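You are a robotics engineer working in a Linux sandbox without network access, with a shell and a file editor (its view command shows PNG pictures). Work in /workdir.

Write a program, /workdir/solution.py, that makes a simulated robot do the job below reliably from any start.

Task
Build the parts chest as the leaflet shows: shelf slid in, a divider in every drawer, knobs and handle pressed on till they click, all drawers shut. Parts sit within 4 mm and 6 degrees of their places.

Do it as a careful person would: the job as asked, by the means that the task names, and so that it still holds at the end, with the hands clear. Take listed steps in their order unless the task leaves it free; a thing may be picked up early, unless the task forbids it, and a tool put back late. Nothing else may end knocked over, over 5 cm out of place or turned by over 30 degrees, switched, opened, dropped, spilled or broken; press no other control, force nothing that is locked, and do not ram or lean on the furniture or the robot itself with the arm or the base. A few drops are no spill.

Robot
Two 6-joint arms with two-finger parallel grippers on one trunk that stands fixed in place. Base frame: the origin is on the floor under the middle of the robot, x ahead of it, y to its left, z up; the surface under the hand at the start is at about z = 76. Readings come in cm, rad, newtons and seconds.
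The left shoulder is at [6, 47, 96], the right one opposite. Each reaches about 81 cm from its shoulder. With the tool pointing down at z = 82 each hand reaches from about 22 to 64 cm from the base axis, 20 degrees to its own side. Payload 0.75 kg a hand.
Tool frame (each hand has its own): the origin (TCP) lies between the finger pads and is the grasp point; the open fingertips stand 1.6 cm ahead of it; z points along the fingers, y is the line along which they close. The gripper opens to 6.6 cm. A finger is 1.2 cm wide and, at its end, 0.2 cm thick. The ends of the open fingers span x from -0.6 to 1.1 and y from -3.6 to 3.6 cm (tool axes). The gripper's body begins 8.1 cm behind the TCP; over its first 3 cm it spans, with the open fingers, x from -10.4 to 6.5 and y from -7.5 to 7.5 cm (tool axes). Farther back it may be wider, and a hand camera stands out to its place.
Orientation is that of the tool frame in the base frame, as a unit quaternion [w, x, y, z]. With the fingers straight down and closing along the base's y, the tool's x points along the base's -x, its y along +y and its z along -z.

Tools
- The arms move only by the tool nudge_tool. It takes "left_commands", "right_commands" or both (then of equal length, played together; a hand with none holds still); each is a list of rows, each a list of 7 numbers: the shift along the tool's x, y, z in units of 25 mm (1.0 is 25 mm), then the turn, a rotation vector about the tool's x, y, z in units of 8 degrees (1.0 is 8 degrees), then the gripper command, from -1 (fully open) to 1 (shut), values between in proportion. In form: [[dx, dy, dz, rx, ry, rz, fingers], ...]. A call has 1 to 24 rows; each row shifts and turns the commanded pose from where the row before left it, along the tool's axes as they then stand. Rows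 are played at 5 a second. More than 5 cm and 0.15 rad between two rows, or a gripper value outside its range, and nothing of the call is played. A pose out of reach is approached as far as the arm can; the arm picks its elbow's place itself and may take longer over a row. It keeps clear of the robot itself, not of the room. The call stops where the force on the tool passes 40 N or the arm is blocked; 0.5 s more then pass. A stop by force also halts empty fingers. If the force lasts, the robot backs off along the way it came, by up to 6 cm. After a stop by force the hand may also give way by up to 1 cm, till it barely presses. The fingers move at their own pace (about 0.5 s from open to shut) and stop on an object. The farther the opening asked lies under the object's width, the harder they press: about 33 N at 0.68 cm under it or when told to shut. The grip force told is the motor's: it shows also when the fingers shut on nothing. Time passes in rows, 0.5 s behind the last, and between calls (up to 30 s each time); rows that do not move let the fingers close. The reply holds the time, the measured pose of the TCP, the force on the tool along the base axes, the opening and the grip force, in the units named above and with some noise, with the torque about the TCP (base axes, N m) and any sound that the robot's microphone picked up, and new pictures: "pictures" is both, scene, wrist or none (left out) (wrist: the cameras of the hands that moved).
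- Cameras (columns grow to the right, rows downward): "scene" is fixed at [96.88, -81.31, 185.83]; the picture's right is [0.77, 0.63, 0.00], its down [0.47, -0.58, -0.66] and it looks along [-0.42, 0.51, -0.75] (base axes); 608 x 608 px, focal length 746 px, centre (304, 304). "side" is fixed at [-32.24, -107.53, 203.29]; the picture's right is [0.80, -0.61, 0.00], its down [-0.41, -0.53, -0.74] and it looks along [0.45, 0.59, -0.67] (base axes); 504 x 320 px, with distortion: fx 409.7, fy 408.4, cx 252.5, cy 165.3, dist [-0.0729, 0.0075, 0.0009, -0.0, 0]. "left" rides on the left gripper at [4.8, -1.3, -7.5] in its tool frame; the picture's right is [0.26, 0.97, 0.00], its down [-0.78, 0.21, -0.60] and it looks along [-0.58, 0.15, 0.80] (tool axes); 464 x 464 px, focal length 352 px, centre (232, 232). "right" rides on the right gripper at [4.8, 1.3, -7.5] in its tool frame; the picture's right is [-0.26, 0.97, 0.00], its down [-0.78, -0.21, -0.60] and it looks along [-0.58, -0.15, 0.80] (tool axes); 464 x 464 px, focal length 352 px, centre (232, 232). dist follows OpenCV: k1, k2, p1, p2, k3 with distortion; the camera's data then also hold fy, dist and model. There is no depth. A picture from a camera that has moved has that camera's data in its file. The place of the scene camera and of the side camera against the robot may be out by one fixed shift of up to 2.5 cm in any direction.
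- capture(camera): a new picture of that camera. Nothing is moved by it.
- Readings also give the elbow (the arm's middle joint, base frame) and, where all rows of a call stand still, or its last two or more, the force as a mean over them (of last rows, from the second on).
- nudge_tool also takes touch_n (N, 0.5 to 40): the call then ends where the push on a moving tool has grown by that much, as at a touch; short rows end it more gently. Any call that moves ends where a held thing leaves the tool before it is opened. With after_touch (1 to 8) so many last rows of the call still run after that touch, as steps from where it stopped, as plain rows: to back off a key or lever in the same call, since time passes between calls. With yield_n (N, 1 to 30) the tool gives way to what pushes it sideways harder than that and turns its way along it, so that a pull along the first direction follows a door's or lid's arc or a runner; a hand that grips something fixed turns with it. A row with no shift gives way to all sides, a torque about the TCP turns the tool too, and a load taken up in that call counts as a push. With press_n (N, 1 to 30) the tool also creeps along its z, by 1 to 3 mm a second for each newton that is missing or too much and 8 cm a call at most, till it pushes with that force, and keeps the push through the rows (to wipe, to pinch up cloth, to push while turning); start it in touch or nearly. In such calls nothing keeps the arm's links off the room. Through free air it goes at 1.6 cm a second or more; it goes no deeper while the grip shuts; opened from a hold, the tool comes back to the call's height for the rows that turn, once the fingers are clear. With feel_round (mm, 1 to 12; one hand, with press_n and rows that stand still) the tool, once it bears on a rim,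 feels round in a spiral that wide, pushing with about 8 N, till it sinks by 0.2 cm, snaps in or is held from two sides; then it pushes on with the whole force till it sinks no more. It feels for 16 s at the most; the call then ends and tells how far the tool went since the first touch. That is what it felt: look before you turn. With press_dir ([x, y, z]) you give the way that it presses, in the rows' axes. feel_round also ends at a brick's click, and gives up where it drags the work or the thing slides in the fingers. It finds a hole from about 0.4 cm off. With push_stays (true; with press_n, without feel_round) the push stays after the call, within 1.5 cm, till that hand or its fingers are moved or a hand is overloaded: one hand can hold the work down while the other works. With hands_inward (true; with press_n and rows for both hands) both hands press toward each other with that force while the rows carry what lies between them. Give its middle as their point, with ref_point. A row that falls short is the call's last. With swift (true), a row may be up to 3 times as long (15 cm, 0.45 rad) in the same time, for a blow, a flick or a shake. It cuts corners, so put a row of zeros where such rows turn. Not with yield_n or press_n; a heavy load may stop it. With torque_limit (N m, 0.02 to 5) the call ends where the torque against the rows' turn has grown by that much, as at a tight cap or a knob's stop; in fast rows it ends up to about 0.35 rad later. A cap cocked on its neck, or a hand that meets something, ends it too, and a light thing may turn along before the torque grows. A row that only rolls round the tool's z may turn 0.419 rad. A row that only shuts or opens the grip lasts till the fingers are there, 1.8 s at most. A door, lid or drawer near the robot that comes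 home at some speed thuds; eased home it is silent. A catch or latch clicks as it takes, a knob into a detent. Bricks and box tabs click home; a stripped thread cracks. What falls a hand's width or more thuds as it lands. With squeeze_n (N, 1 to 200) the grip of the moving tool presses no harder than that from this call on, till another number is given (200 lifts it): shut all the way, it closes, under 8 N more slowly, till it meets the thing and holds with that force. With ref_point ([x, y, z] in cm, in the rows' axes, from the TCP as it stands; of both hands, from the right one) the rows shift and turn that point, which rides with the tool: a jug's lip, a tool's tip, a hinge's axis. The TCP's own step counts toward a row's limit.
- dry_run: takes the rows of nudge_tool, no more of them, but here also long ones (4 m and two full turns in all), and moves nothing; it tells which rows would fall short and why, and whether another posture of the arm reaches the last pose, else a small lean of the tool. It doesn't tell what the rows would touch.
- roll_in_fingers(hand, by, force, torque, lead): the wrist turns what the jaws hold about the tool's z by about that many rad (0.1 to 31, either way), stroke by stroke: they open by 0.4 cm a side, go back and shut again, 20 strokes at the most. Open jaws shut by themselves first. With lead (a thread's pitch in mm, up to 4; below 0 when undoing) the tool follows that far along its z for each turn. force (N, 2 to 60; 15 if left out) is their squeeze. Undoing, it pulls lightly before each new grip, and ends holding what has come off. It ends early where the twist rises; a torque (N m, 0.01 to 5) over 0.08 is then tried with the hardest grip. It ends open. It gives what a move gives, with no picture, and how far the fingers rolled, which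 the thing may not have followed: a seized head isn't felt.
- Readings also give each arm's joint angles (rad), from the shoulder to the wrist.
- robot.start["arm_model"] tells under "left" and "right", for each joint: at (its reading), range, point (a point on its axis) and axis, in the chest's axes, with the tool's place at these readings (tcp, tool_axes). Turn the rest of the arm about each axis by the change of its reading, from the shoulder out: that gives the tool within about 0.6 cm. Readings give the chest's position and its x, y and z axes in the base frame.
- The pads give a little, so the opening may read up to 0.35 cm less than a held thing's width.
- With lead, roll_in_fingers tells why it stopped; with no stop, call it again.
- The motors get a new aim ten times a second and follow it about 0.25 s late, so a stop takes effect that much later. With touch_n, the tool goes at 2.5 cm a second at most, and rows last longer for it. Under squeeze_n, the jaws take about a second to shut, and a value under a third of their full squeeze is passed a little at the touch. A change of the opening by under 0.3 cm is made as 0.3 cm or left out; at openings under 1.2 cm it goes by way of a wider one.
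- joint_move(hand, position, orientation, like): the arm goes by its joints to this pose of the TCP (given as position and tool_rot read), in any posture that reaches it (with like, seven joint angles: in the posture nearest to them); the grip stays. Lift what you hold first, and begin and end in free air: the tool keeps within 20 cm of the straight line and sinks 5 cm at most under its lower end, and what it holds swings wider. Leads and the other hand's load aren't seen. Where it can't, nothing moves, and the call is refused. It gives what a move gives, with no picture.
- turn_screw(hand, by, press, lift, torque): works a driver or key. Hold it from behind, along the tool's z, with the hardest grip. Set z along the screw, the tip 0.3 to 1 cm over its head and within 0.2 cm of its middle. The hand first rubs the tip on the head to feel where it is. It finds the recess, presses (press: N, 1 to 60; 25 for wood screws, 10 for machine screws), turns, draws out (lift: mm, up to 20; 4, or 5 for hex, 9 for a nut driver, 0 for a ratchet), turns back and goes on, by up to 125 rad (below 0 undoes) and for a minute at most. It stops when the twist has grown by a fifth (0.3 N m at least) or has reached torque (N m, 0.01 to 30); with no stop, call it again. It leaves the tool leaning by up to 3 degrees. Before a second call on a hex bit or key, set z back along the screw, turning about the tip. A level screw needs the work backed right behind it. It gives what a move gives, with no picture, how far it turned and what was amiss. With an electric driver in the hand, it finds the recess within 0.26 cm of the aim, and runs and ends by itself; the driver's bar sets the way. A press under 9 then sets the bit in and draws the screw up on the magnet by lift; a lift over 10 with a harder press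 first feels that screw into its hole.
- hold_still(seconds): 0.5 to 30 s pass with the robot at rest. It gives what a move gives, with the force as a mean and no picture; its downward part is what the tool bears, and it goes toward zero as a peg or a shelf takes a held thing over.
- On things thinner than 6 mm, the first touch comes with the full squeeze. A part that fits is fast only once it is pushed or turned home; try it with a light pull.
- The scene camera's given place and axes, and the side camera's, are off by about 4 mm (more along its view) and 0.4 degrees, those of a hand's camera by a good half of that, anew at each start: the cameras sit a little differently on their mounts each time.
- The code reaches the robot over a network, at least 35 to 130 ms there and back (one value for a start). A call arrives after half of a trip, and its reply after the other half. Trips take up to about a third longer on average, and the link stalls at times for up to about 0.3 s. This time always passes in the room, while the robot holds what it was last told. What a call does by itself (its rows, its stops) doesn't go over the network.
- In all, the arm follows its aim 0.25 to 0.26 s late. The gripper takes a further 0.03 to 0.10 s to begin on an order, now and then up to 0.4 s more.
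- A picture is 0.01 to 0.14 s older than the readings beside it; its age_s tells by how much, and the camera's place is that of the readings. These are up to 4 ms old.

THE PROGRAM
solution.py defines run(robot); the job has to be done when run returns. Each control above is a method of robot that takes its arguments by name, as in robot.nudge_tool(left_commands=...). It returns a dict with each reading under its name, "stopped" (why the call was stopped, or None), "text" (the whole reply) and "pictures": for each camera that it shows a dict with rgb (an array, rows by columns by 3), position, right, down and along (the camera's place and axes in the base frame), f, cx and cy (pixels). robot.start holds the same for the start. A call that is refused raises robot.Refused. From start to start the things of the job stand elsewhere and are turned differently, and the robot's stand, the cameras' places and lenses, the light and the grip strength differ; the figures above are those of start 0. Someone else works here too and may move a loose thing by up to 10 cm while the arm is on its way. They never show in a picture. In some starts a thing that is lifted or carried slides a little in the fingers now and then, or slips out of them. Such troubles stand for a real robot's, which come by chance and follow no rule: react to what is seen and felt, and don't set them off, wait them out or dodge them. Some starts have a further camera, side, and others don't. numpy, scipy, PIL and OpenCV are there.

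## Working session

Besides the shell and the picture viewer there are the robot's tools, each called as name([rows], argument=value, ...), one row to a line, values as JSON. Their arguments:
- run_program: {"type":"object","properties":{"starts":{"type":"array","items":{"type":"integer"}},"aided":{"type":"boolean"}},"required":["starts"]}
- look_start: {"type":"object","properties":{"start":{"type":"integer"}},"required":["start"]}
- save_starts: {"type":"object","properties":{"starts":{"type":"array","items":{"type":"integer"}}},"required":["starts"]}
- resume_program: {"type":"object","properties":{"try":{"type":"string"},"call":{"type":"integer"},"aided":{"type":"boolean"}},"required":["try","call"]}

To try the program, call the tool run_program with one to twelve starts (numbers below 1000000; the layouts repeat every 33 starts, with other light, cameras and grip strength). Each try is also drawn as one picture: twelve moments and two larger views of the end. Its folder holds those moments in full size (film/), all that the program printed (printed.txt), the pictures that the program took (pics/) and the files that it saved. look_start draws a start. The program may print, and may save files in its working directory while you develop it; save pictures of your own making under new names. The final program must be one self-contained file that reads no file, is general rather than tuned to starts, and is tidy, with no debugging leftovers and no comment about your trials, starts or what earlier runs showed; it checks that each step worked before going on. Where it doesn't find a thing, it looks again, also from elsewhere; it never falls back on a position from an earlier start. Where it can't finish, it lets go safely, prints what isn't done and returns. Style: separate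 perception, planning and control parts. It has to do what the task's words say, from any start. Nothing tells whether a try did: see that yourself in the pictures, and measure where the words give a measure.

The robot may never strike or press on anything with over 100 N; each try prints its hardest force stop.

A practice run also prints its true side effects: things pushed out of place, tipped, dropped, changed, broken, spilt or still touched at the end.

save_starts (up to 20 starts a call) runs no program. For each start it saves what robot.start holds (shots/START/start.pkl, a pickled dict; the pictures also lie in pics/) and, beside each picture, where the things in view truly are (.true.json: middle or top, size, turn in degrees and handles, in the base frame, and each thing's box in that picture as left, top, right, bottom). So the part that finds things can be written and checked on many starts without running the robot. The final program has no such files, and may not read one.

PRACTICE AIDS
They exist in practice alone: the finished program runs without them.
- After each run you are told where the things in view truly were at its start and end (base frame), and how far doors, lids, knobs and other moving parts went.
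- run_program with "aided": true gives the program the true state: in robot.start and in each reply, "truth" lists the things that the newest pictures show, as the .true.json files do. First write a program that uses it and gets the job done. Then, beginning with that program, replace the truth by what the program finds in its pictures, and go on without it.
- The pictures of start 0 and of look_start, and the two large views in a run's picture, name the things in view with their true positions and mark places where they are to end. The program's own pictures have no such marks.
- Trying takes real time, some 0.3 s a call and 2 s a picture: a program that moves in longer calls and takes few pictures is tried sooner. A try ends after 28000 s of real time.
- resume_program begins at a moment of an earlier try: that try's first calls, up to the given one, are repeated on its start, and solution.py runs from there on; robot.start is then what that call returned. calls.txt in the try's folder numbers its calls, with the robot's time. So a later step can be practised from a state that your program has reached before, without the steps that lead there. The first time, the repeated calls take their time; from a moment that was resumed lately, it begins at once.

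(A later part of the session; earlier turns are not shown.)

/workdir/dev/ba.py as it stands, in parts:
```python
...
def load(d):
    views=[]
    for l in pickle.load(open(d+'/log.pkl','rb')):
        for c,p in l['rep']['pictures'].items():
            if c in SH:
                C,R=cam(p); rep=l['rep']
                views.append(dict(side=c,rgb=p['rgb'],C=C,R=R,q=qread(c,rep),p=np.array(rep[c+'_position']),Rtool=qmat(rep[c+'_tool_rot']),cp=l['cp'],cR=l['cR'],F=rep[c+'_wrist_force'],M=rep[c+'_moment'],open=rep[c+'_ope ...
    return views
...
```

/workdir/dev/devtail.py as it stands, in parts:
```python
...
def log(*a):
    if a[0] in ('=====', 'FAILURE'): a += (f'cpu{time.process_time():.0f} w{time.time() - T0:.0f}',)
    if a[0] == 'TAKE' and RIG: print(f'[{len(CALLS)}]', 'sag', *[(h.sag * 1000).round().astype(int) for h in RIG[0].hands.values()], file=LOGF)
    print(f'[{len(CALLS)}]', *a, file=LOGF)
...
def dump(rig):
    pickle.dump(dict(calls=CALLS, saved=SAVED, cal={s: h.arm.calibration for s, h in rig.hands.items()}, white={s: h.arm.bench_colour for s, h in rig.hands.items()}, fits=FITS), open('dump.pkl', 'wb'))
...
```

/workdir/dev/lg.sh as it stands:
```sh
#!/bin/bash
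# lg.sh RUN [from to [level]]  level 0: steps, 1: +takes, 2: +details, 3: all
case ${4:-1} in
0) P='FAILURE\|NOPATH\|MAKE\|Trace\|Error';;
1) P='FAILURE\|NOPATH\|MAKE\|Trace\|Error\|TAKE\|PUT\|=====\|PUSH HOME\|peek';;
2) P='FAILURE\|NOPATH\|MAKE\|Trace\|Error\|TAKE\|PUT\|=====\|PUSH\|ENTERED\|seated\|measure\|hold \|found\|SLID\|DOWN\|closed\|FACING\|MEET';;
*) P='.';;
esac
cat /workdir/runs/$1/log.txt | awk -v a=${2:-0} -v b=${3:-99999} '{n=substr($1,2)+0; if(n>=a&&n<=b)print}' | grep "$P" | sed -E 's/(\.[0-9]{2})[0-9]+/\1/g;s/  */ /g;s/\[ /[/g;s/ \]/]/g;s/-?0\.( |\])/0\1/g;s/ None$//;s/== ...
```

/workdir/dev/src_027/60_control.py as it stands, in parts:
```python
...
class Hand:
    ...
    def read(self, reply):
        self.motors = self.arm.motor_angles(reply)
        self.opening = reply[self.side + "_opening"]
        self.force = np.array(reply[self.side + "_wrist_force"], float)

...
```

```bash
cd /workdir/dev; python3 - <<'E'
import glob,re,numpy as np,collections
S=collections.defaultdict(list)
for d in sorted(glob.glob('../runs/02[457]_start*')):
    L=open(d+'/log.txt').read().splitlines(); on=False; cur=[]; k=0; out=[]
    for l in L:
        if '=====' in l: on='fitting a drawer' in l; cur=[]
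        if on and 'ENTERED' in l:
            m=re.search(r'ENTERED (\S+) of (\S+) \[([^\]]*)\]',l); cur.append((float(m[1]),*map(float,m[3].split())))
        if on and 'SLID' in l: S[k].append(cur); out.append(len(cur)); k+=1
    if out: print(d[-8:],out)
for k in S:
    F=[c for cur in S[k] for c in cur[:-1]]; G=[cur[-1] for cur in S[k] if cur]
    print(k,len(F),'fail',np.round(np.median(F,0),2) if F else '', 'ok',np.round(np.median(G,0),2)); print('   ',np.round(F,2).tolist()[:14])
E
W=170 ./lg.sh 027_start133 1290 1327 3 | grep "ENTERED\|SLID\|sighting case\|steer\|SIGHT"; sed -n 60,147p src/25*
```

```text
_start35 [1, 1, 1, 1, 1, 1]
_start42 [1, 1, 1, 1, 2, 5]
_start44 [1, 1, 1, 3, 1, 1]
_start47 [3, 1, 1, 2, 5, 1]
_start48 [2, 1, 2, 1, 1, 2]
_start50 [2, 1, 3, 1, 1, 5]
_start63 [1, 1, 3, 1, 5, 2]
start102 [1, 1, 1, 1, 1, 4]
start105 [2, 2, 3, 2, 2, 3]
start109 [1, 2, 2, 1, 1, 1]
start112 [1, 2, 1, 2, 1, 6]
start119 [1, 1, 3, 2, 6, 2]
start122 [2, 1, 1, 5, 6, 3]
start133 [1, 1, 3, 2, 1, 3]
start139 [1, 1, 1, 1, 2, 2]
start144 [2, 2, 1, 1, 1, 3]
start148 [1]
start151 [2, 1, 1, 1, 1, 2]
start154 [1, 1, 1, 1, 1, 4]
start156 [1, 1, 1, 1, 3, 1]
0 8 fail [ 0.12 -0.17  0.09] ok [ 0.9  -0.06  0.08]
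    [[0.08, -0.19, 0.09], [0.09, -0.21, 0.09], [0.25, -0.23, 0.11], [0.43, 0.02, 0.13], [0.51, -0.0, 0.12], [-0.05, -0.13, 0.03], [0.15, -0.15, 0.09], [0.01, -0.24, 0.08]]
1 4 fail [ 0.24 -0.3   0.04] ok [ 1.04 -0.1   0.08]
    [[0.33, -0.46, 0.08], [0.18, -0.32, -0.01], [0.29, -0.27, 0.09], [-0.09, 0.03, -0.01]]
2 12 fail [-0.   -0.34  0.15] ok [ 0.96 -0.1   0.13]
    [[-0.12, -0.56, 0.19], [0.1, -0.31, -0.08], [0.13, -0.29, -0.1], [-0.02, -0.39, 0.19], [0.02, -0.42, 0.17], [0.19, -0.47, 0.12], [0.32, -0.13, 0.09], [-0.07, -0.24, 0.18], [-0.05, -0.42, 0.07], [-0.07, -0.36, 0.1], [-0.08, -0.24, 0.17], [0.01, -0.2, 0.19]]
3 11 fail [ 0.2  -0.09 -0.16] ok [ 0.83 -0.01  0.04]
    [[0.11, -0.15, -0.17], [0.09, -0.09, -0.17], [0.44, 0.29, -0.14], [-0.03, -0.09, -0.16], [0.2, -0.14, -0.21], [0.07, -0.27, -0.09], [0.21, -0.01, -0.15], [0.26, -0.17, -0.18], [0.24, -0.2, -0.18], [0.24, -0.08, -0.15], [0.07, -0.09, -0.15]]
4 23 fail [ 0.18 -0.21 -0.18] ok [0.83 0.04 0.02]
    [[0.29, -0.15, -0.12], [0.15, -0.2, -0.5], [0.18, -0.44, -0.18], [0.22, -0.06, -0.21], [0.03, -0.56, -0.38], [0.17, -0.17, -0.15], [0.23, -0.15, -0.12], [0.23, 0.13, -0.14], [0.07, -0.54, -0.22], [0.09, -0.21, -0.24], [0.18, -0.22, -0.4], [0.24, -0.27, -0.17], [0.23, -0.21, -0.18], [0.14, -0.02, -0.3]]
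5 32 fail [ 0.16 -0.19 -0.18] ok [ 0.81 -0.04  0.06]
    [[0.14, -0.19, -0.19], [0.08, -0.03, -0.47], [0.2, -0.02, -0.23], [0.09, -0.58, -0.25], [0.21, -0.08, -0.14], [0.17, -0.22, -0.37], [0.19, -0.31, -0.42], [-0.08, 0.08, -0.39], [0.14, -0.32, -0.42], [0.1, -0.22, -0.1], [0.23, -0.12, -0.22], [0.18, -0.19, -0.14], [0.2, -0.09, -0.2], [0.12, -0.23, -0.15]]
1290 sighting case left [0.2 -0.08 -0.1 -0.07 0.1 0.08] 0.95 81
1290 SIGHT drawer lead [-10.28 0.11 0.77] rot [0.23 -0.72 -0.5] ERR [-0.3 0.06 0.07]
1295 steer [0.05 0.04 -0.01]
1296 sighting case left [0.01 0.02 0.01 0.19 -0.3 -0.06] 0.95 79
1296 SIGHT drawer lead [-9.35 0.03 0.3] rot [0.08 0.29 0.09] ERR [-0.33 0.07 0.08]
1302 steer [0.13 -0.03 0.1]
1304 sighting case left [0.79 -0.21 -0.01 0.09 0.02 -2.38] 0.93 64
1304 SIGHT drawer lead [-8.69 -0.24 0.09] rot [-0.35 -1.16 2.35] ERR [-0.33 -0.05 0.07]
1304 ENTERED -0.08 of 1.1 [-0.24 0.17]
1306 sighting case left [0.04 0 0 0 0.02 0.16] 0.91 67
1306 SIGHT drawer lead [-9.77 -0.32 0.01] rot [-0.39 -0.17 -0.11] ERR [-0.3 0 0.06]
1308 steer [-0.03 0.04 -0.01]
1309 sighting case left [0.04 0.02 -0.01 0.02 -0.07 0.16] 0.96 80
1309 SIGHT drawer lead [-9.45 0.05 0.3] rot [-0.03 0.11 -0.08] ERR [-0.36 0.02 0.07]
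1315 steer [-0.06 -0.03 0.02]
1317 sighting case left [0.88 -0.24 -0.01 -0.02 0.1 -1.62] 0.94 62
1317 SIGHT drawer lead [-8.6 -0.2 0.11] rot [-0.08 -0.87 1.33] ERR [-0.12 0.18 0.11]
1317 ENTERED 0.01 of 1.1 [-0.2 0.19]
1319 sighting case left [0.08 0.03 0.01 -0.04 0.01 -0.26] 0.93 60
1319 SIGHT drawer lead [-9.74 -0.26 0.01] rot [0.09 -0.16 0.34] ERR [-0.23 0.13 0.06]
1326 steer [0.11 0.02 0.13]
1327 sighting case left [-0.01 -0.03 -0.03 -0.1 0.19 -0.11] 0.9 79
1327 SIGHT drawer lead [-9.32 0.02 0.46] rot [0.02 -0.22 0.05] ERR [-0.22 0.16 0.11]

def level_loop(x0, x1, half_width, z):
    return loop((x0, -half_width, z), (x1, -half_width, z), (x1, half_width, z), (x0, half_width, z))


def circle(centre, radius, u, v, count=10):
    reach = radius * (1 + 3.3 / count ** 2)
    return loop(*[centre + reach * (math.cos(angle) * u + math.sin(angle) * v)
                  for angle in np.arange(count) * 2 * math.pi / count])


def lathed(*profile):
    return np.array([(x, radius * math.cos(angle), radius * math.sin(angle))
                     for x, radius in profile for angle in np.arange(0, 360, 15) * DEG])


def both_sides(edges):
    flip = np.array([1, -1, 1])
    return edges + [(start * flip, end * flip, radius) for start, end, radius in edges]


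def block_edges(half_depth, half_width, height):
    return (level_loop(-half_depth, half_depth, half_width, height)
            + level_loop(-half_depth, half_depth, half_width, 0)
            + both_sides([((x, half_width, 0), (x, half_width, height), 0.0)
                          for x in (-half_depth, half_depth)]))


def paired(x0, x1, y0, y1, z0, z1):
    return [(x0, x1, y0, y1, z0, z1), (x0, x1, -y0, -y1, z0, z1)]


def block(name, half_depth, half_width, height):
    return Shape(name, [(-half_depth, half_depth, -half_width, half_width, 0, height)],
                 block_edges(half_depth, half_width, height))


CASE_FRONT, CASE_FLOOR, CASE_LEDGE, CASE_TOP, SOCKET_TOP = -4.45, 1.35, 5.48, 9.85, 10.7
BAY_PITCH, SOCKET_Y = 5.58, 4.0
SHELF_PLATE, RIB_Y, RIB_TOP = 0.12, 2.79, 1.5
SILL_EDGES = ([edge for z in (1.23, CASE_FLOOR) for edge in strokes((-4.45, -8.35, z), (-4.45, 8.35, z))]
              + both_sides([((-4.33, y, CASE_FLOOR), (-4.33, y, 2.73), 0.0) for y in (2.73, 2.85)]))
CASE = Shape(
    "case",
    [(-4.45, 4.45, -8.5, 8.5, 0, CASE_FLOOR), (-4.45, 4.45, -8.5, 8.5, 9.72, CASE_TOP),
     (4.3, 4.45, -8.5, 8.5, 0, CASE_TOP), *paired(-4.45, 4.45, 8.35, 8.5, 0, CASE_TOP),
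     *paired(-0.55, 0.55, 3.45, 4.55, CASE_TOP, SOCKET_TOP)],
    block_edges(4.45, 8.5, CASE_TOP) + SILL_EDGES + strokes((-4.45, -8.35, 9.72), (-4.45, 8.35, 9.72))
    + both_sides(circle((0, SOCKET_Y, SOCKET_TOP), 0.7, X, Y, 8) + circle((0, SOCKET_Y, SOCKET_TOP), 0.35, X, Y, 6)
                 + strokes((0, SOCKET_Y, 10.0), (0, SOCKET_Y, 10.65), radius=0.7)),
    piece=1.4)

SHELF = Shape(
    "shelf",
    [(-4.2, 4.2, -8.2, 8.2, 0, SHELF_PLATE), *paired(-4.2, 4.2, 2.72, 2.84, 0, RIB_TOP)],
    both_sides(strokes((-4.2, 0, SHELF_PLATE), (-4.2, 7.95, SHELF_PLATE), (-3.6, 8.2, SHELF_PLATE),
                       (3.6, 8.2, SHELF_PLATE), (4.2, 7.95, SHELF_PLATE), (4.2, 0, SHELF_PLATE))
               + strokes((-4.2, 2.72, SHELF_PLATE), (-4.2, 2.72, RIB_TOP), (4.2, 2.72, RIB_TOP),
                         (4.2, 2.72, SHELF_PLATE))
               + strokes((-4.2, 0, 0), (-4.2, 7.95, 0)) + strokes((4.2, 0, 0), (4.2, 7.95, 0))
               + strokes((-4.2, 2.84, SHELF_PLATE), (-4.2, 2.84, RIB_TOP), (4.2, 2.84, RIB_TOP),
                         (4.2, 2.84, SHELF_PLATE))),
    piece=1.3)

DRAWER_END, DRAWER_SIDE, DRAWER_TOP, DRAWER_WALL = 4.16, 2.52, 3.6, 0.12
GROOVE = np.array([0.3, 0.0, DRAWER_WALL])
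HOLE = np.array([-DRAWER_END, 0.0, 1.8])
DRAWER = Shape(
    "drawer",
    [(-4.16, 4.16, -2.52, 2.52, 0, 0.12), (-4.16, -4.04, -2.6, 2.6, 0, 3.6), (4.04, 4.16, -2.52, 2.52, 0, 3.6),
     *paired(-4.16, 4.16, 2.4, 2.52, 0, 3.6)],
    [edge for x, y in ((-DRAWER_END, 2.6), (DRAWER_END, DRAWER_SIDE))
     for edge in loop((x, -y, 0), (x, y, 0), (x, y, DRAWER_TOP), (x, -y, DRAWER_TOP))]
    + both_sides([((-4.04, DRAWER_SIDE, z), (DRAWER_END, DRAWER_SIDE, z), 0.0) for z in (0, DRAWER_TOP)])
    + level_loop(-4.04, 4.04, 2.4, DRAWER_TOP) + circle(HOLE, 0.38, Y, Z, 8))

# A dropped drawer may come to rest aslant on something, on an end or on a side
SLANTS = [DRAWER.resting(rotation(sign * tilt * DEG * axis))[0]
          for sign in (1, -1) for axis, tilt in ((Y, 9), (Y, 19), (X, 14), (X, 28))]
TUMBLES = [DRAWER.resting(rotation(sign * 90 * DEG * axis)) for sign in (1, -1) for axis in (X, Y)]

DIVIDER_TOP = 3.2
DIVIDER = Shape(
    "divider",
    [(-0.08, 0.08, -2.35, 2.35, 0, DIVIDER_TOP)],
    [edge for x in (-0.08, 0.08) for edge in loop((x, -2.35, 0), (x, 2.35, 0), (x, 2.35, 3.2), (x, -2.35, 3.2))],
    piece=0.8)
```

```bash
cd /workdir/dev; python3 - <<'E'
import pickle
D=pickle.load(open('../runs/027_start133/dump.pkl','rb'))
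r=D['calls'][1377][2]; T=r['truth']; T=T['things'] if isinstance(T,dict) else T
for t in T: print({k:v for k,v in t.items() if k not in('box','handles')})
E
```

```text
{'name': 'chest case', 'centre': [54.6, -3.8, 81.3], 'size': [17.0, 8.9, 10.7], 'yaw': -124.0, 'tilt': 0, 'foot_top_z': [76.0, 86.7]}
{'name': 'ribbed shelf', 'centre': [54.7, -3.8, 82.2], 'size': [16.4, 8.4, 1.5], 'yaw': -124.0, 'tilt': 0, 'foot_top_z': [81.5, 83.0]}
{'name': 'small steel drawer', 'centre': [57.7, 0.8, 79.2], 'size': [5.2, 3.6, 8.4], 'yaw': -124.0, 'tilt': 90, 'foot_top_z': [77.4, 81.0]}
{'name': 'drawer divider', 'centre': [54.9, -3.9, 79.2], 'size': [0.2, 4.7, 3.2], 'yaw': -34.0, 'tilt': 0, 'foot_top_z': [77.6, 80.8]}
{'name': 'small steel drawer', 'centre': [41.5, 18.3, 77.8], 'size': [5.2, 3.6, 8.4], 'yaw': 120.0, 'tilt': 90, 'foot_top_z': [76.0, 79.6]}
{'name': 'drawer divider', 'centre': [44.8, -4.1, 83.4], 'size': [0.2, 4.7, 3.2], 'yaw': -34.0, 'tilt': 1, 'foot_top_z': [81.8, 85.0]}
{'name': 'small steel drawer', 'centre': [51.5, -8.4, 79.2], 'size': [5.2, 3.6, 8.4], 'yaw': -125.0, 'tilt': 90, 'foot_top_z': [77.4, 81.0]}
{'name': 'drawer divider', 'centre': [51.7, -8.6, 79.2], 'size': [0.2, 4.7, 3.2], 'yaw': -35.0, 'tilt': 0, 'foot_top_z': [77.6, 80.8]}
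{'name': 'small steel drawer', 'centre': [49.3, 28.5, 77.8], 'size': [5.2, 3.6, 8.4], 'yaw': 1.0, 'tilt': 90, 'foot_top_z': [76.0, 79.6]}
{'name': 'drawer divider', 'centre': [57.9, 0.6, 79.2], 'size': [0.2, 4.7, 3.2], 'yaw': -33.0, 'tilt': 0, 'foot_top_z': [77.6, 80.8]}
{'name': 'small steel drawer', 'centre': [44.6, -3.9, 83.4], 'size': [5.2, 3.6, 8.4], 'yaw': -124.0, 'tilt': 90, 'foot_top_z': [81.6, 85.3]}
{'name': 'drawer divider', 'centre': [41.3, 18.1, 77.8], 'size': [0.2, 4.7, 3.2], 'yaw': 30.0, 'tilt': 0, 'foot_top_z': [76.2, 79.4]}
{'name': 'small steel drawer', 'centre': [54.7, -3.7, 79.2], 'size': [5.2, 3.6, 8.4], 'yaw': -124.0, 'tilt': 90, 'foot_top_z': [77.4, 81.0]}
{'name': 'drawer divider', 'centre': [49.3, 28.8, 77.8], 'size': [0.2, 4.7, 3.2], 'yaw': 90.0, 'tilt': 0, 'foot_top_z': [76.2, 79.4]}
{'name': 'red knob', 'centre': [53.9, 3.3, 79.2], 'size': [1.7, 1.7, 2.4], 'yaw': -124.0, 'tilt': 90, 'foot_top_z': [78.0, 80.4]}
{'name': 'red knob', 'centre': [47.7, -5.8, 79.2], 'size': [1.7, 1.7, 2.4], 'yaw': -125.0, 'tilt': 90, 'foot_top_z': [78.0, 80.4]}
```

```bash
cd /workdir/dev; cat > t_entry.py <<'E'
import glob,re,numpy as np,collections,pickle,sys
np.set_printoptions(precision=2,suppress=True,linewidth=200)
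num=lambda s:np.array(s.split(),float)
DITHER = [(0, 0), (0, 0), (0, 0), (1, 0), (-1, 0), (0, 1), (0, -1)]
R=[]
for d in sorted(sum([glob.glob(f'../runs/{p}_start*') for p in sys.argv[1:]],[])):
    L=open(d+'/log.txt').read().splitlines(); on=False; k=0; D=pickle.load(open(d+'/dump.pkl','rb'))['calls']
    for l in L:
        c=int(l[1:l.index(']')]) if l.startswith('[') else 0
        if '=====' in l: on='fitting a drawer' in l; a=0; S=[]
        if not on: continue
        if 'SIGHT drawer' in l:
            m=re.search(r'lead \[([^\]]*)\] rot \[([^\]]*)\] ERR \[([^\]]*)\]',l); S.append([num(x) for x in m.groups()] if m else None)
        if 'steer' in l: st=num(re.search(r'steer \[([^\]]*)\]',l)[1])
        if 'ENTERED' in l:
            m=re.search(r'ENTERED (\S+) of (\S+)',l); ok=float(m[1])>.5*float(m[2])
            T=D[c-1][2].get('truth') or []; T=T['things'] if isinstance(T,dict) else T
            cs=[t for t in T if 'case' in t['name']]; sh=[t for t in T if 'shelf' in t['name']]
            if cs and sh and S[-1] and S[-2]:
                yaw=np.radians(cs[0]['yaw']+90); dv=np.subtract(sh[0]['centre'],cs[0]['centre']); s=np.array([dv[0]*np.cos(yaw)+dv[1]*np.sin(yaw),dv[1]*np.cos(yaw)-dv[0]*np.sin(yaw)])*np.sign(np.cos(yaw))
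                aim=np.array([0,*(.2*np.array(DITHER[a]))])+(0,0,.24 if k>2 else .3)
                R.append((d[-3:],k,a,ok,*(aim+st-S[-2][2])[1:],float(m[1])-S[-1][2][0],*(S[-1][0]-S[-1][2])[1:],*s,*S[-2][2],*S[-2][1]))
            a+=1
        if 'SLID' in l: k+=1
A=np.array([r[1:] for r in R],float)
print('bay ok n | pre y z | depth y z | shelf x y | ERR xyz | rot')
for k in range(6):
    for ok in (1,0):
        B=A[(A[:,0]==k)&(A[:,2]==ok)]
        if len(B): print(k,ok,len(B),B[:,3:].mean(0),'sd',B[:,3:5].std(0))
pickle.dump(R,open('/tmp/entry.pkl','wb'))
E
python3 t_entry.py 024 025 027; python3 - <<'E'
import pickle,numpy as np
np.set_printoptions(precision=2,suppress=True,linewidth=200)
R=pickle.load(open('/tmp/entry.pkl','rb'))
for r in R:
    if r[1]>3 and r[0] in ('t42','t47','t50','t63','112','119','122'): print(r[:4],np.array(r[4:11]))
E
```

```text
Traceback (most recent call last):
  File "/workdir/dev/t_entry.py", line 14, in <module>
    if 'steer' in l: st=num(re.search(r'steer \[([^\]]*)\]',l)[1])
                            ~~~~~~~~~~~~~~~~~~~~~~~~~~~~~~~~~~^^^
TypeError: 'NoneType' object is not subscriptable
Traceback (most recent call last):
  File "<stdin>", line 3, in <module>
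FileNotFoundError: [Errno 2] No such file or directory: '/tmp/entry.pkl'
```

```bash
cd /workdir/dev; sed -i "s/if 'steer' in l/if '] steer [' in l/" t_entry.py; python3 t_entry.py 024 025 027; python3 - <<'E'
import pickle,numpy as np
np.set_printoptions(precision=2,suppress=True,linewidth=200)
R=pickle.load(open('/tmp/entry.pkl','rb'))
for r in R:
    if r[1]>3 and r[0] in ('t42','t47','t50','t63','112','119','122'): print(r[:4],np.array(r[4:11]))
E
```

```text
bay ok n | pre y z | depth y z | shelf x y | ERR xyz | rot
0 1 20 [ 0.08  0.27  1.12  0.    0.05 -0.01  0.02 -0.27 -0.05  0.03 -0.03  0.02 -0.07] sd [0.07 0.09]
0 0 8 [-0.03  0.3   0.33 -0.08  0.04 -0.02  0.   -0.32  0.    0.01 -0.14 -0.12 -0.2 ] sd [0.11 0.08]
1 1 19 [ 0.03  0.31  1.24 -0.06  0.04 -0.04  0.01 -0.25 -0.04  0.02 -0.05  0.18 -0.18] sd [0.11 0.09]
1 0 4 [-0.09  0.26  0.19 -0.25  0.02 -0.1  -0.02 -0.24  0.02  0.05  0.27  0.14  0.  ] sd [0.08 0.08]
2 1 19 [ 0.03  0.25  1.19 -0.05  0.06 -0.08  0.01 -0.26 -0.04  0.06 -0.12  0.17 -0.18] sd [0.09 0.06]
2 0 12 [-0.03  0.29  0.12 -0.36  0.03 -0.1  -0.03 -0.24  0.02  0.02  0.06  0.11  0.02] sd [0.08 0.08]
3 1 19 [ 0.02  0.16  1.05 -0.02  0.21 -0.03  0.04 -0.22  0.01  0.07  0.06  0.03 -0.11] sd [0.12 0.1 ]
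3 0 11 [ 0.02  0.15  0.35 -0.09  0.03  0.02 -0.01 -0.2   0.03  0.08  0.03 -0.32 -0.23] sd [0.11 0.06]
4 1 19 [-0.07  0.21  0.97  0.03  0.2   0.04  0.05 -0.13  0.04  0.06  0.01 -0.04  0.  ] sd [0.1  0.11]
4 0 23 [-0.04  0.16  0.31 -0.26 -0.05  0.04 -0.03 -0.16  0.03  0.09  0.06 -0.02 -0.11] sd [0.15 0.09]
5 1 19 [ 0.06  0.2   1.08  0.07  0.23  0.03 -0.03 -0.22 -0.06  0.07 -0.03  0.04  0.18] sd [0.12 0.11]
5 0 32 [ 0.05  0.18  0.3  -0.16 -0.03  0.05 -0.06 -0.19 -0.05  0.06 -0.05  0.01  0.12] sd [0.11 0.07]
('t42', 4, 0, False) [-0.07  0.26  0.33 -0.23  0.16  0.    0.  ]
('t42', 4, 1, True) [-0.21  0.36  0.91 -0.01  0.17  0.1   0.03]
('t42', 5, 0, False) [-0.04  0.17  0.32 -0.27 -0.04  0.12 -0.07]
('t42', 5, 1, False) [-0.14  0.26  0.17 -0.05 -0.29  0.03 -0.1 ]
('t42', 5, 2, False) [-0.06  0.13  0.24 -0.05  0.03  0.03 -0.09]
('t42', 5, 3, False) [ 0.2   0.18  0.17 -0.58 -0.06  0.04 -0.09]
('t42', 5, 4, True) [-0.14  0.1   1.1  -0.01  0.28  0.04 -0.09]
('t47', 4, 0, False) [-0.14 -0.07  0.18 -0.16 -0.37  0.    0.  ]
('t47', 4, 1, False) [ 0.11  0.16  0.33 -0.36 -0.05  0.    0.  ]
('t47', 4, 2, False) [ 0.17  0.08  0.29  0.01 -0.05  0.    0.  ]
('t47', 4, 3, False) [ 0.2   0.1   0.26 -0.56 -0.27  0.    0.  ]
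('t47', 4, 4, True) [-0.23  0.13  1.1  -0.03  0.22  0.    0.  ]
('t47', 5, 0, True) [0.07 0.12 1.11 0.03 0.33 0.1  0.02]
('t50', 4, 0, True) [0.   0.24 1.03 0.13 0.15 0.1  0.1 ]
('t50', 5, 0, False) [-0.05  0.39  0.19 -0.26  0.01  0.    0.  ]
('t50', 5, 1, False) [ 0.11  0.18  0.26 -0.31 -0.05  0.11 -0.09]
('t50', 5, 2, False) [ 0.03  0.34  0.16  0.29 -0.05  0.11 -0.09]
('t50', 5, 3, False) [ 0.24  0.28  0.39 -0.2  -0.09  0.01 -0.1 ]
('t50', 5, 4, True) [-0.19  0.42  0.7   0.19  0.33  0.01 -0.1 ]
('t63', 4, 0, False) [ 0.    0.15  0.28 -0.27  0.03  0.    0.  ]
('t63', 4, 1, False) [-0.19  0.08  0.38 -0.17  0.04  0.1   0.  ]
('t63', 4, 2, False) [-0.07  0.05  0.38  0.04  0.03  0.1   0.  ]
('t63', 4, 3, False) [-0.18  0.2   0.19 -0.55 -0.04  0.    0.1 ]
('t63', 4, 4, True) [-0.25  0.12  0.9  -0.01  0.26  0.    0.1 ]
('t63', 5, 0, False) [ 0.07  0.07  0.3  -0.25  0.07  0.   -0.1 ]
('t63', 5, 1, True) [ 0.    0.16  0.92  0.04  0.21  0.   -0.1 ]
('112', 4, 0, True) [ 0.14  0.08  0.84  0.16  0.3  -0.02  0.1 ]
('112', 5, 0, False) [-0.04  0.27  0.32 -0.24  0.05  0.02 -0.1 ]
('112', 5, 1, False) [ 0.22  0.16  0.39 -0.13  0.03  0.02 -0.1 ]
('112', 5, 2, False) [ 0.18  0.2   0.36  0.06 -0.05  0.12 -0.08]
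('112', 5, 3, False) [ 0.31  0.15  0.27 -0.25 -0.05  0.05 -0.19]
('112', 5, 4, False) [-0.13  0.23  0.36 -0.22  0.14  0.12 -0.07]
('112', 5, 5, True) [ 0.12  0.32  1.05 -0.05  0.39  0.02 -0.1 ]
('119', 4, 0, False) [-0.14  0.26  0.28 -0.19 -0.26  0.    0.  ]
('119', 4, 1, False) [ 0.03  0.22  0.4  -0.2  -0.03  0.1  -0.  ]
('119', 4, 2, False) [ 0.07  0.15  0.39 -0.2   0.05  0.   -0.1 ]
('119', 4, 3, False) [ 0.16  0.32  0.28 -0.02 -0.17  0.1  -0.1 ]
('119', 4, 4, False) [-0.31  0.3   0.3  -0.34 -0.03  0.   -0.1 ]
('119', 4, 5, True) [ 0.04  0.43  1.01 -0.01  0.4   0.1  -0.1 ]
('119', 5, 0, False) [ 0.    0.18  0.29 -0.1   0.05  0.    0.  ]
('119', 5, 1, True) [-0.02  0.26  0.89  0.02  0.14  0.    0.  ]
('122', 4, 0, False) [-0.01  0.1   0.38  0.02  0.04  0.1  -0.  ]
('122', 4, 1, False) [-0.14  0.09  0.26 -0.38 -0.24  0.09 -0.11]
('122', 4, 2, False) [ 0.    0.06  0.27 -0.43 -0.03  0.09 -0.11]
('122', 4, 3, False) [ 0.22  0.15  0.4  -0.13 -0.02  0.09 -0.11]
('122', 4, 4, False) [-0.34  0.15  0.37 -0.37  0.08  0.09 -0.11]
('122', 4, 5, True) [0.   0.35 0.99 0.1  0.3  0.11 0.09]
('122', 5, 0, False) [ 0.02  0.15  0.26 -0.18 -0.14  0.09 -0.11]
('122', 5, 1, False) [ 0.13  0.11  0.37  0.09 -0.04 -0.01 -0.1 ]
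('122', 5, 2, True) [ 0.06  0.08  1.09  0.21  0.2  -0.01 -0.1 ]
```

```bash
cd /workdir/dev; python3 - <<'E'
import pickle,numpy as np
np.set_printoptions(precision=2,suppress=True,linewidth=200)
R=pickle.load(open('/tmp/entry.pkl','rb')); A=np.array([r[1:] for r in R],float)
for name,B in (('lower',A[A[:,0]<3]),('upper',A[A[:,0]>2])):
    print(name)
    for lab,v,edges in (('y',B[:,3],(-1,-.15,-.07,0,.07,.15,1)),('y-shelf',B[:,3]-B[:,9],(-1,-.15,-.07,0,.07,.15,1)),('z',B[:,4],(-1,.08,.14,.2,.26,.32,1)),('att',B[:,1],np.arange(8)-.5),('pitch',B[:,14],(-9,-.5,-.2,0,.2,.5,9)),('roll',B[:,13],(-9,-.5,-.2,0,.2,.5,9))):
        print('  ',lab,[f'{b:.2f}:{int(B[(v>=a)&(v<b),2].sum())}/{((v>=a)&(v<b)).sum()}' for a,b in zip(edges,edges[1:])])
E
```

```text
lower
   y ['-0.15:1/6', '-0.07:6/10', '0.00:11/17', '0.07:14/20', '0.15:19/21', '1.00:7/8']
   y-shelf ['-0.15:1/6', '-0.07:7/11', '0.00:14/17', '0.07:18/24', '0.15:9/12', '1.00:9/12']
   z ['0.08:1/1', '0.14:2/3', '0.20:5/8', '0.26:17/22', '0.32:18/23', '1.00:15/25']
   att ['0.50:40/58', '1.50:12/18', '2.50:6/6', '3.50:0/0', '4.50:0/0', '5.50:0/0', '6.50:0/0']
   pitch ['-0.50:1/3', '-0.20:4/5', '0.00:16/20', '0.20:20/30', '0.50:12/19', '9.00:5/5']
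   roll ['-0.50:3/4', '-0.20:10/14', '0.00:26/31', '0.20:11/19', '0.50:7/11', '9.00:1/3']
upper
   y ['-0.15:5/10', '-0.07:8/20', '0.00:13/25', '0.07:12/23', '0.15:13/26', '1.00:6/19']
   y-shelf ['-0.15:14/21', '-0.07:10/14', '0.00:5/18', '0.07:9/23', '0.15:12/21', '1.00:7/26']
   z ['0.08:6/15', '0.14:16/31', '0.20:12/36', '0.26:9/16', '0.32:7/15', '1.00:7/10']
   att ['0.50:28/57', '1.50:13/29', '2.50:6/16', '3.50:2/10', '4.50:5/8', '5.50:3/3', '6.50:0/0']
   pitch ['-0.50:1/5', '-0.20:8/17', '0.00:19/42', '0.20:22/47', '0.50:4/6', '9.00:3/6']
   roll ['-0.50:0/2', '-0.20:12/20', '0.00:17/39', '0.20:17/41', '0.50:9/19', '9.00:2/2']
```

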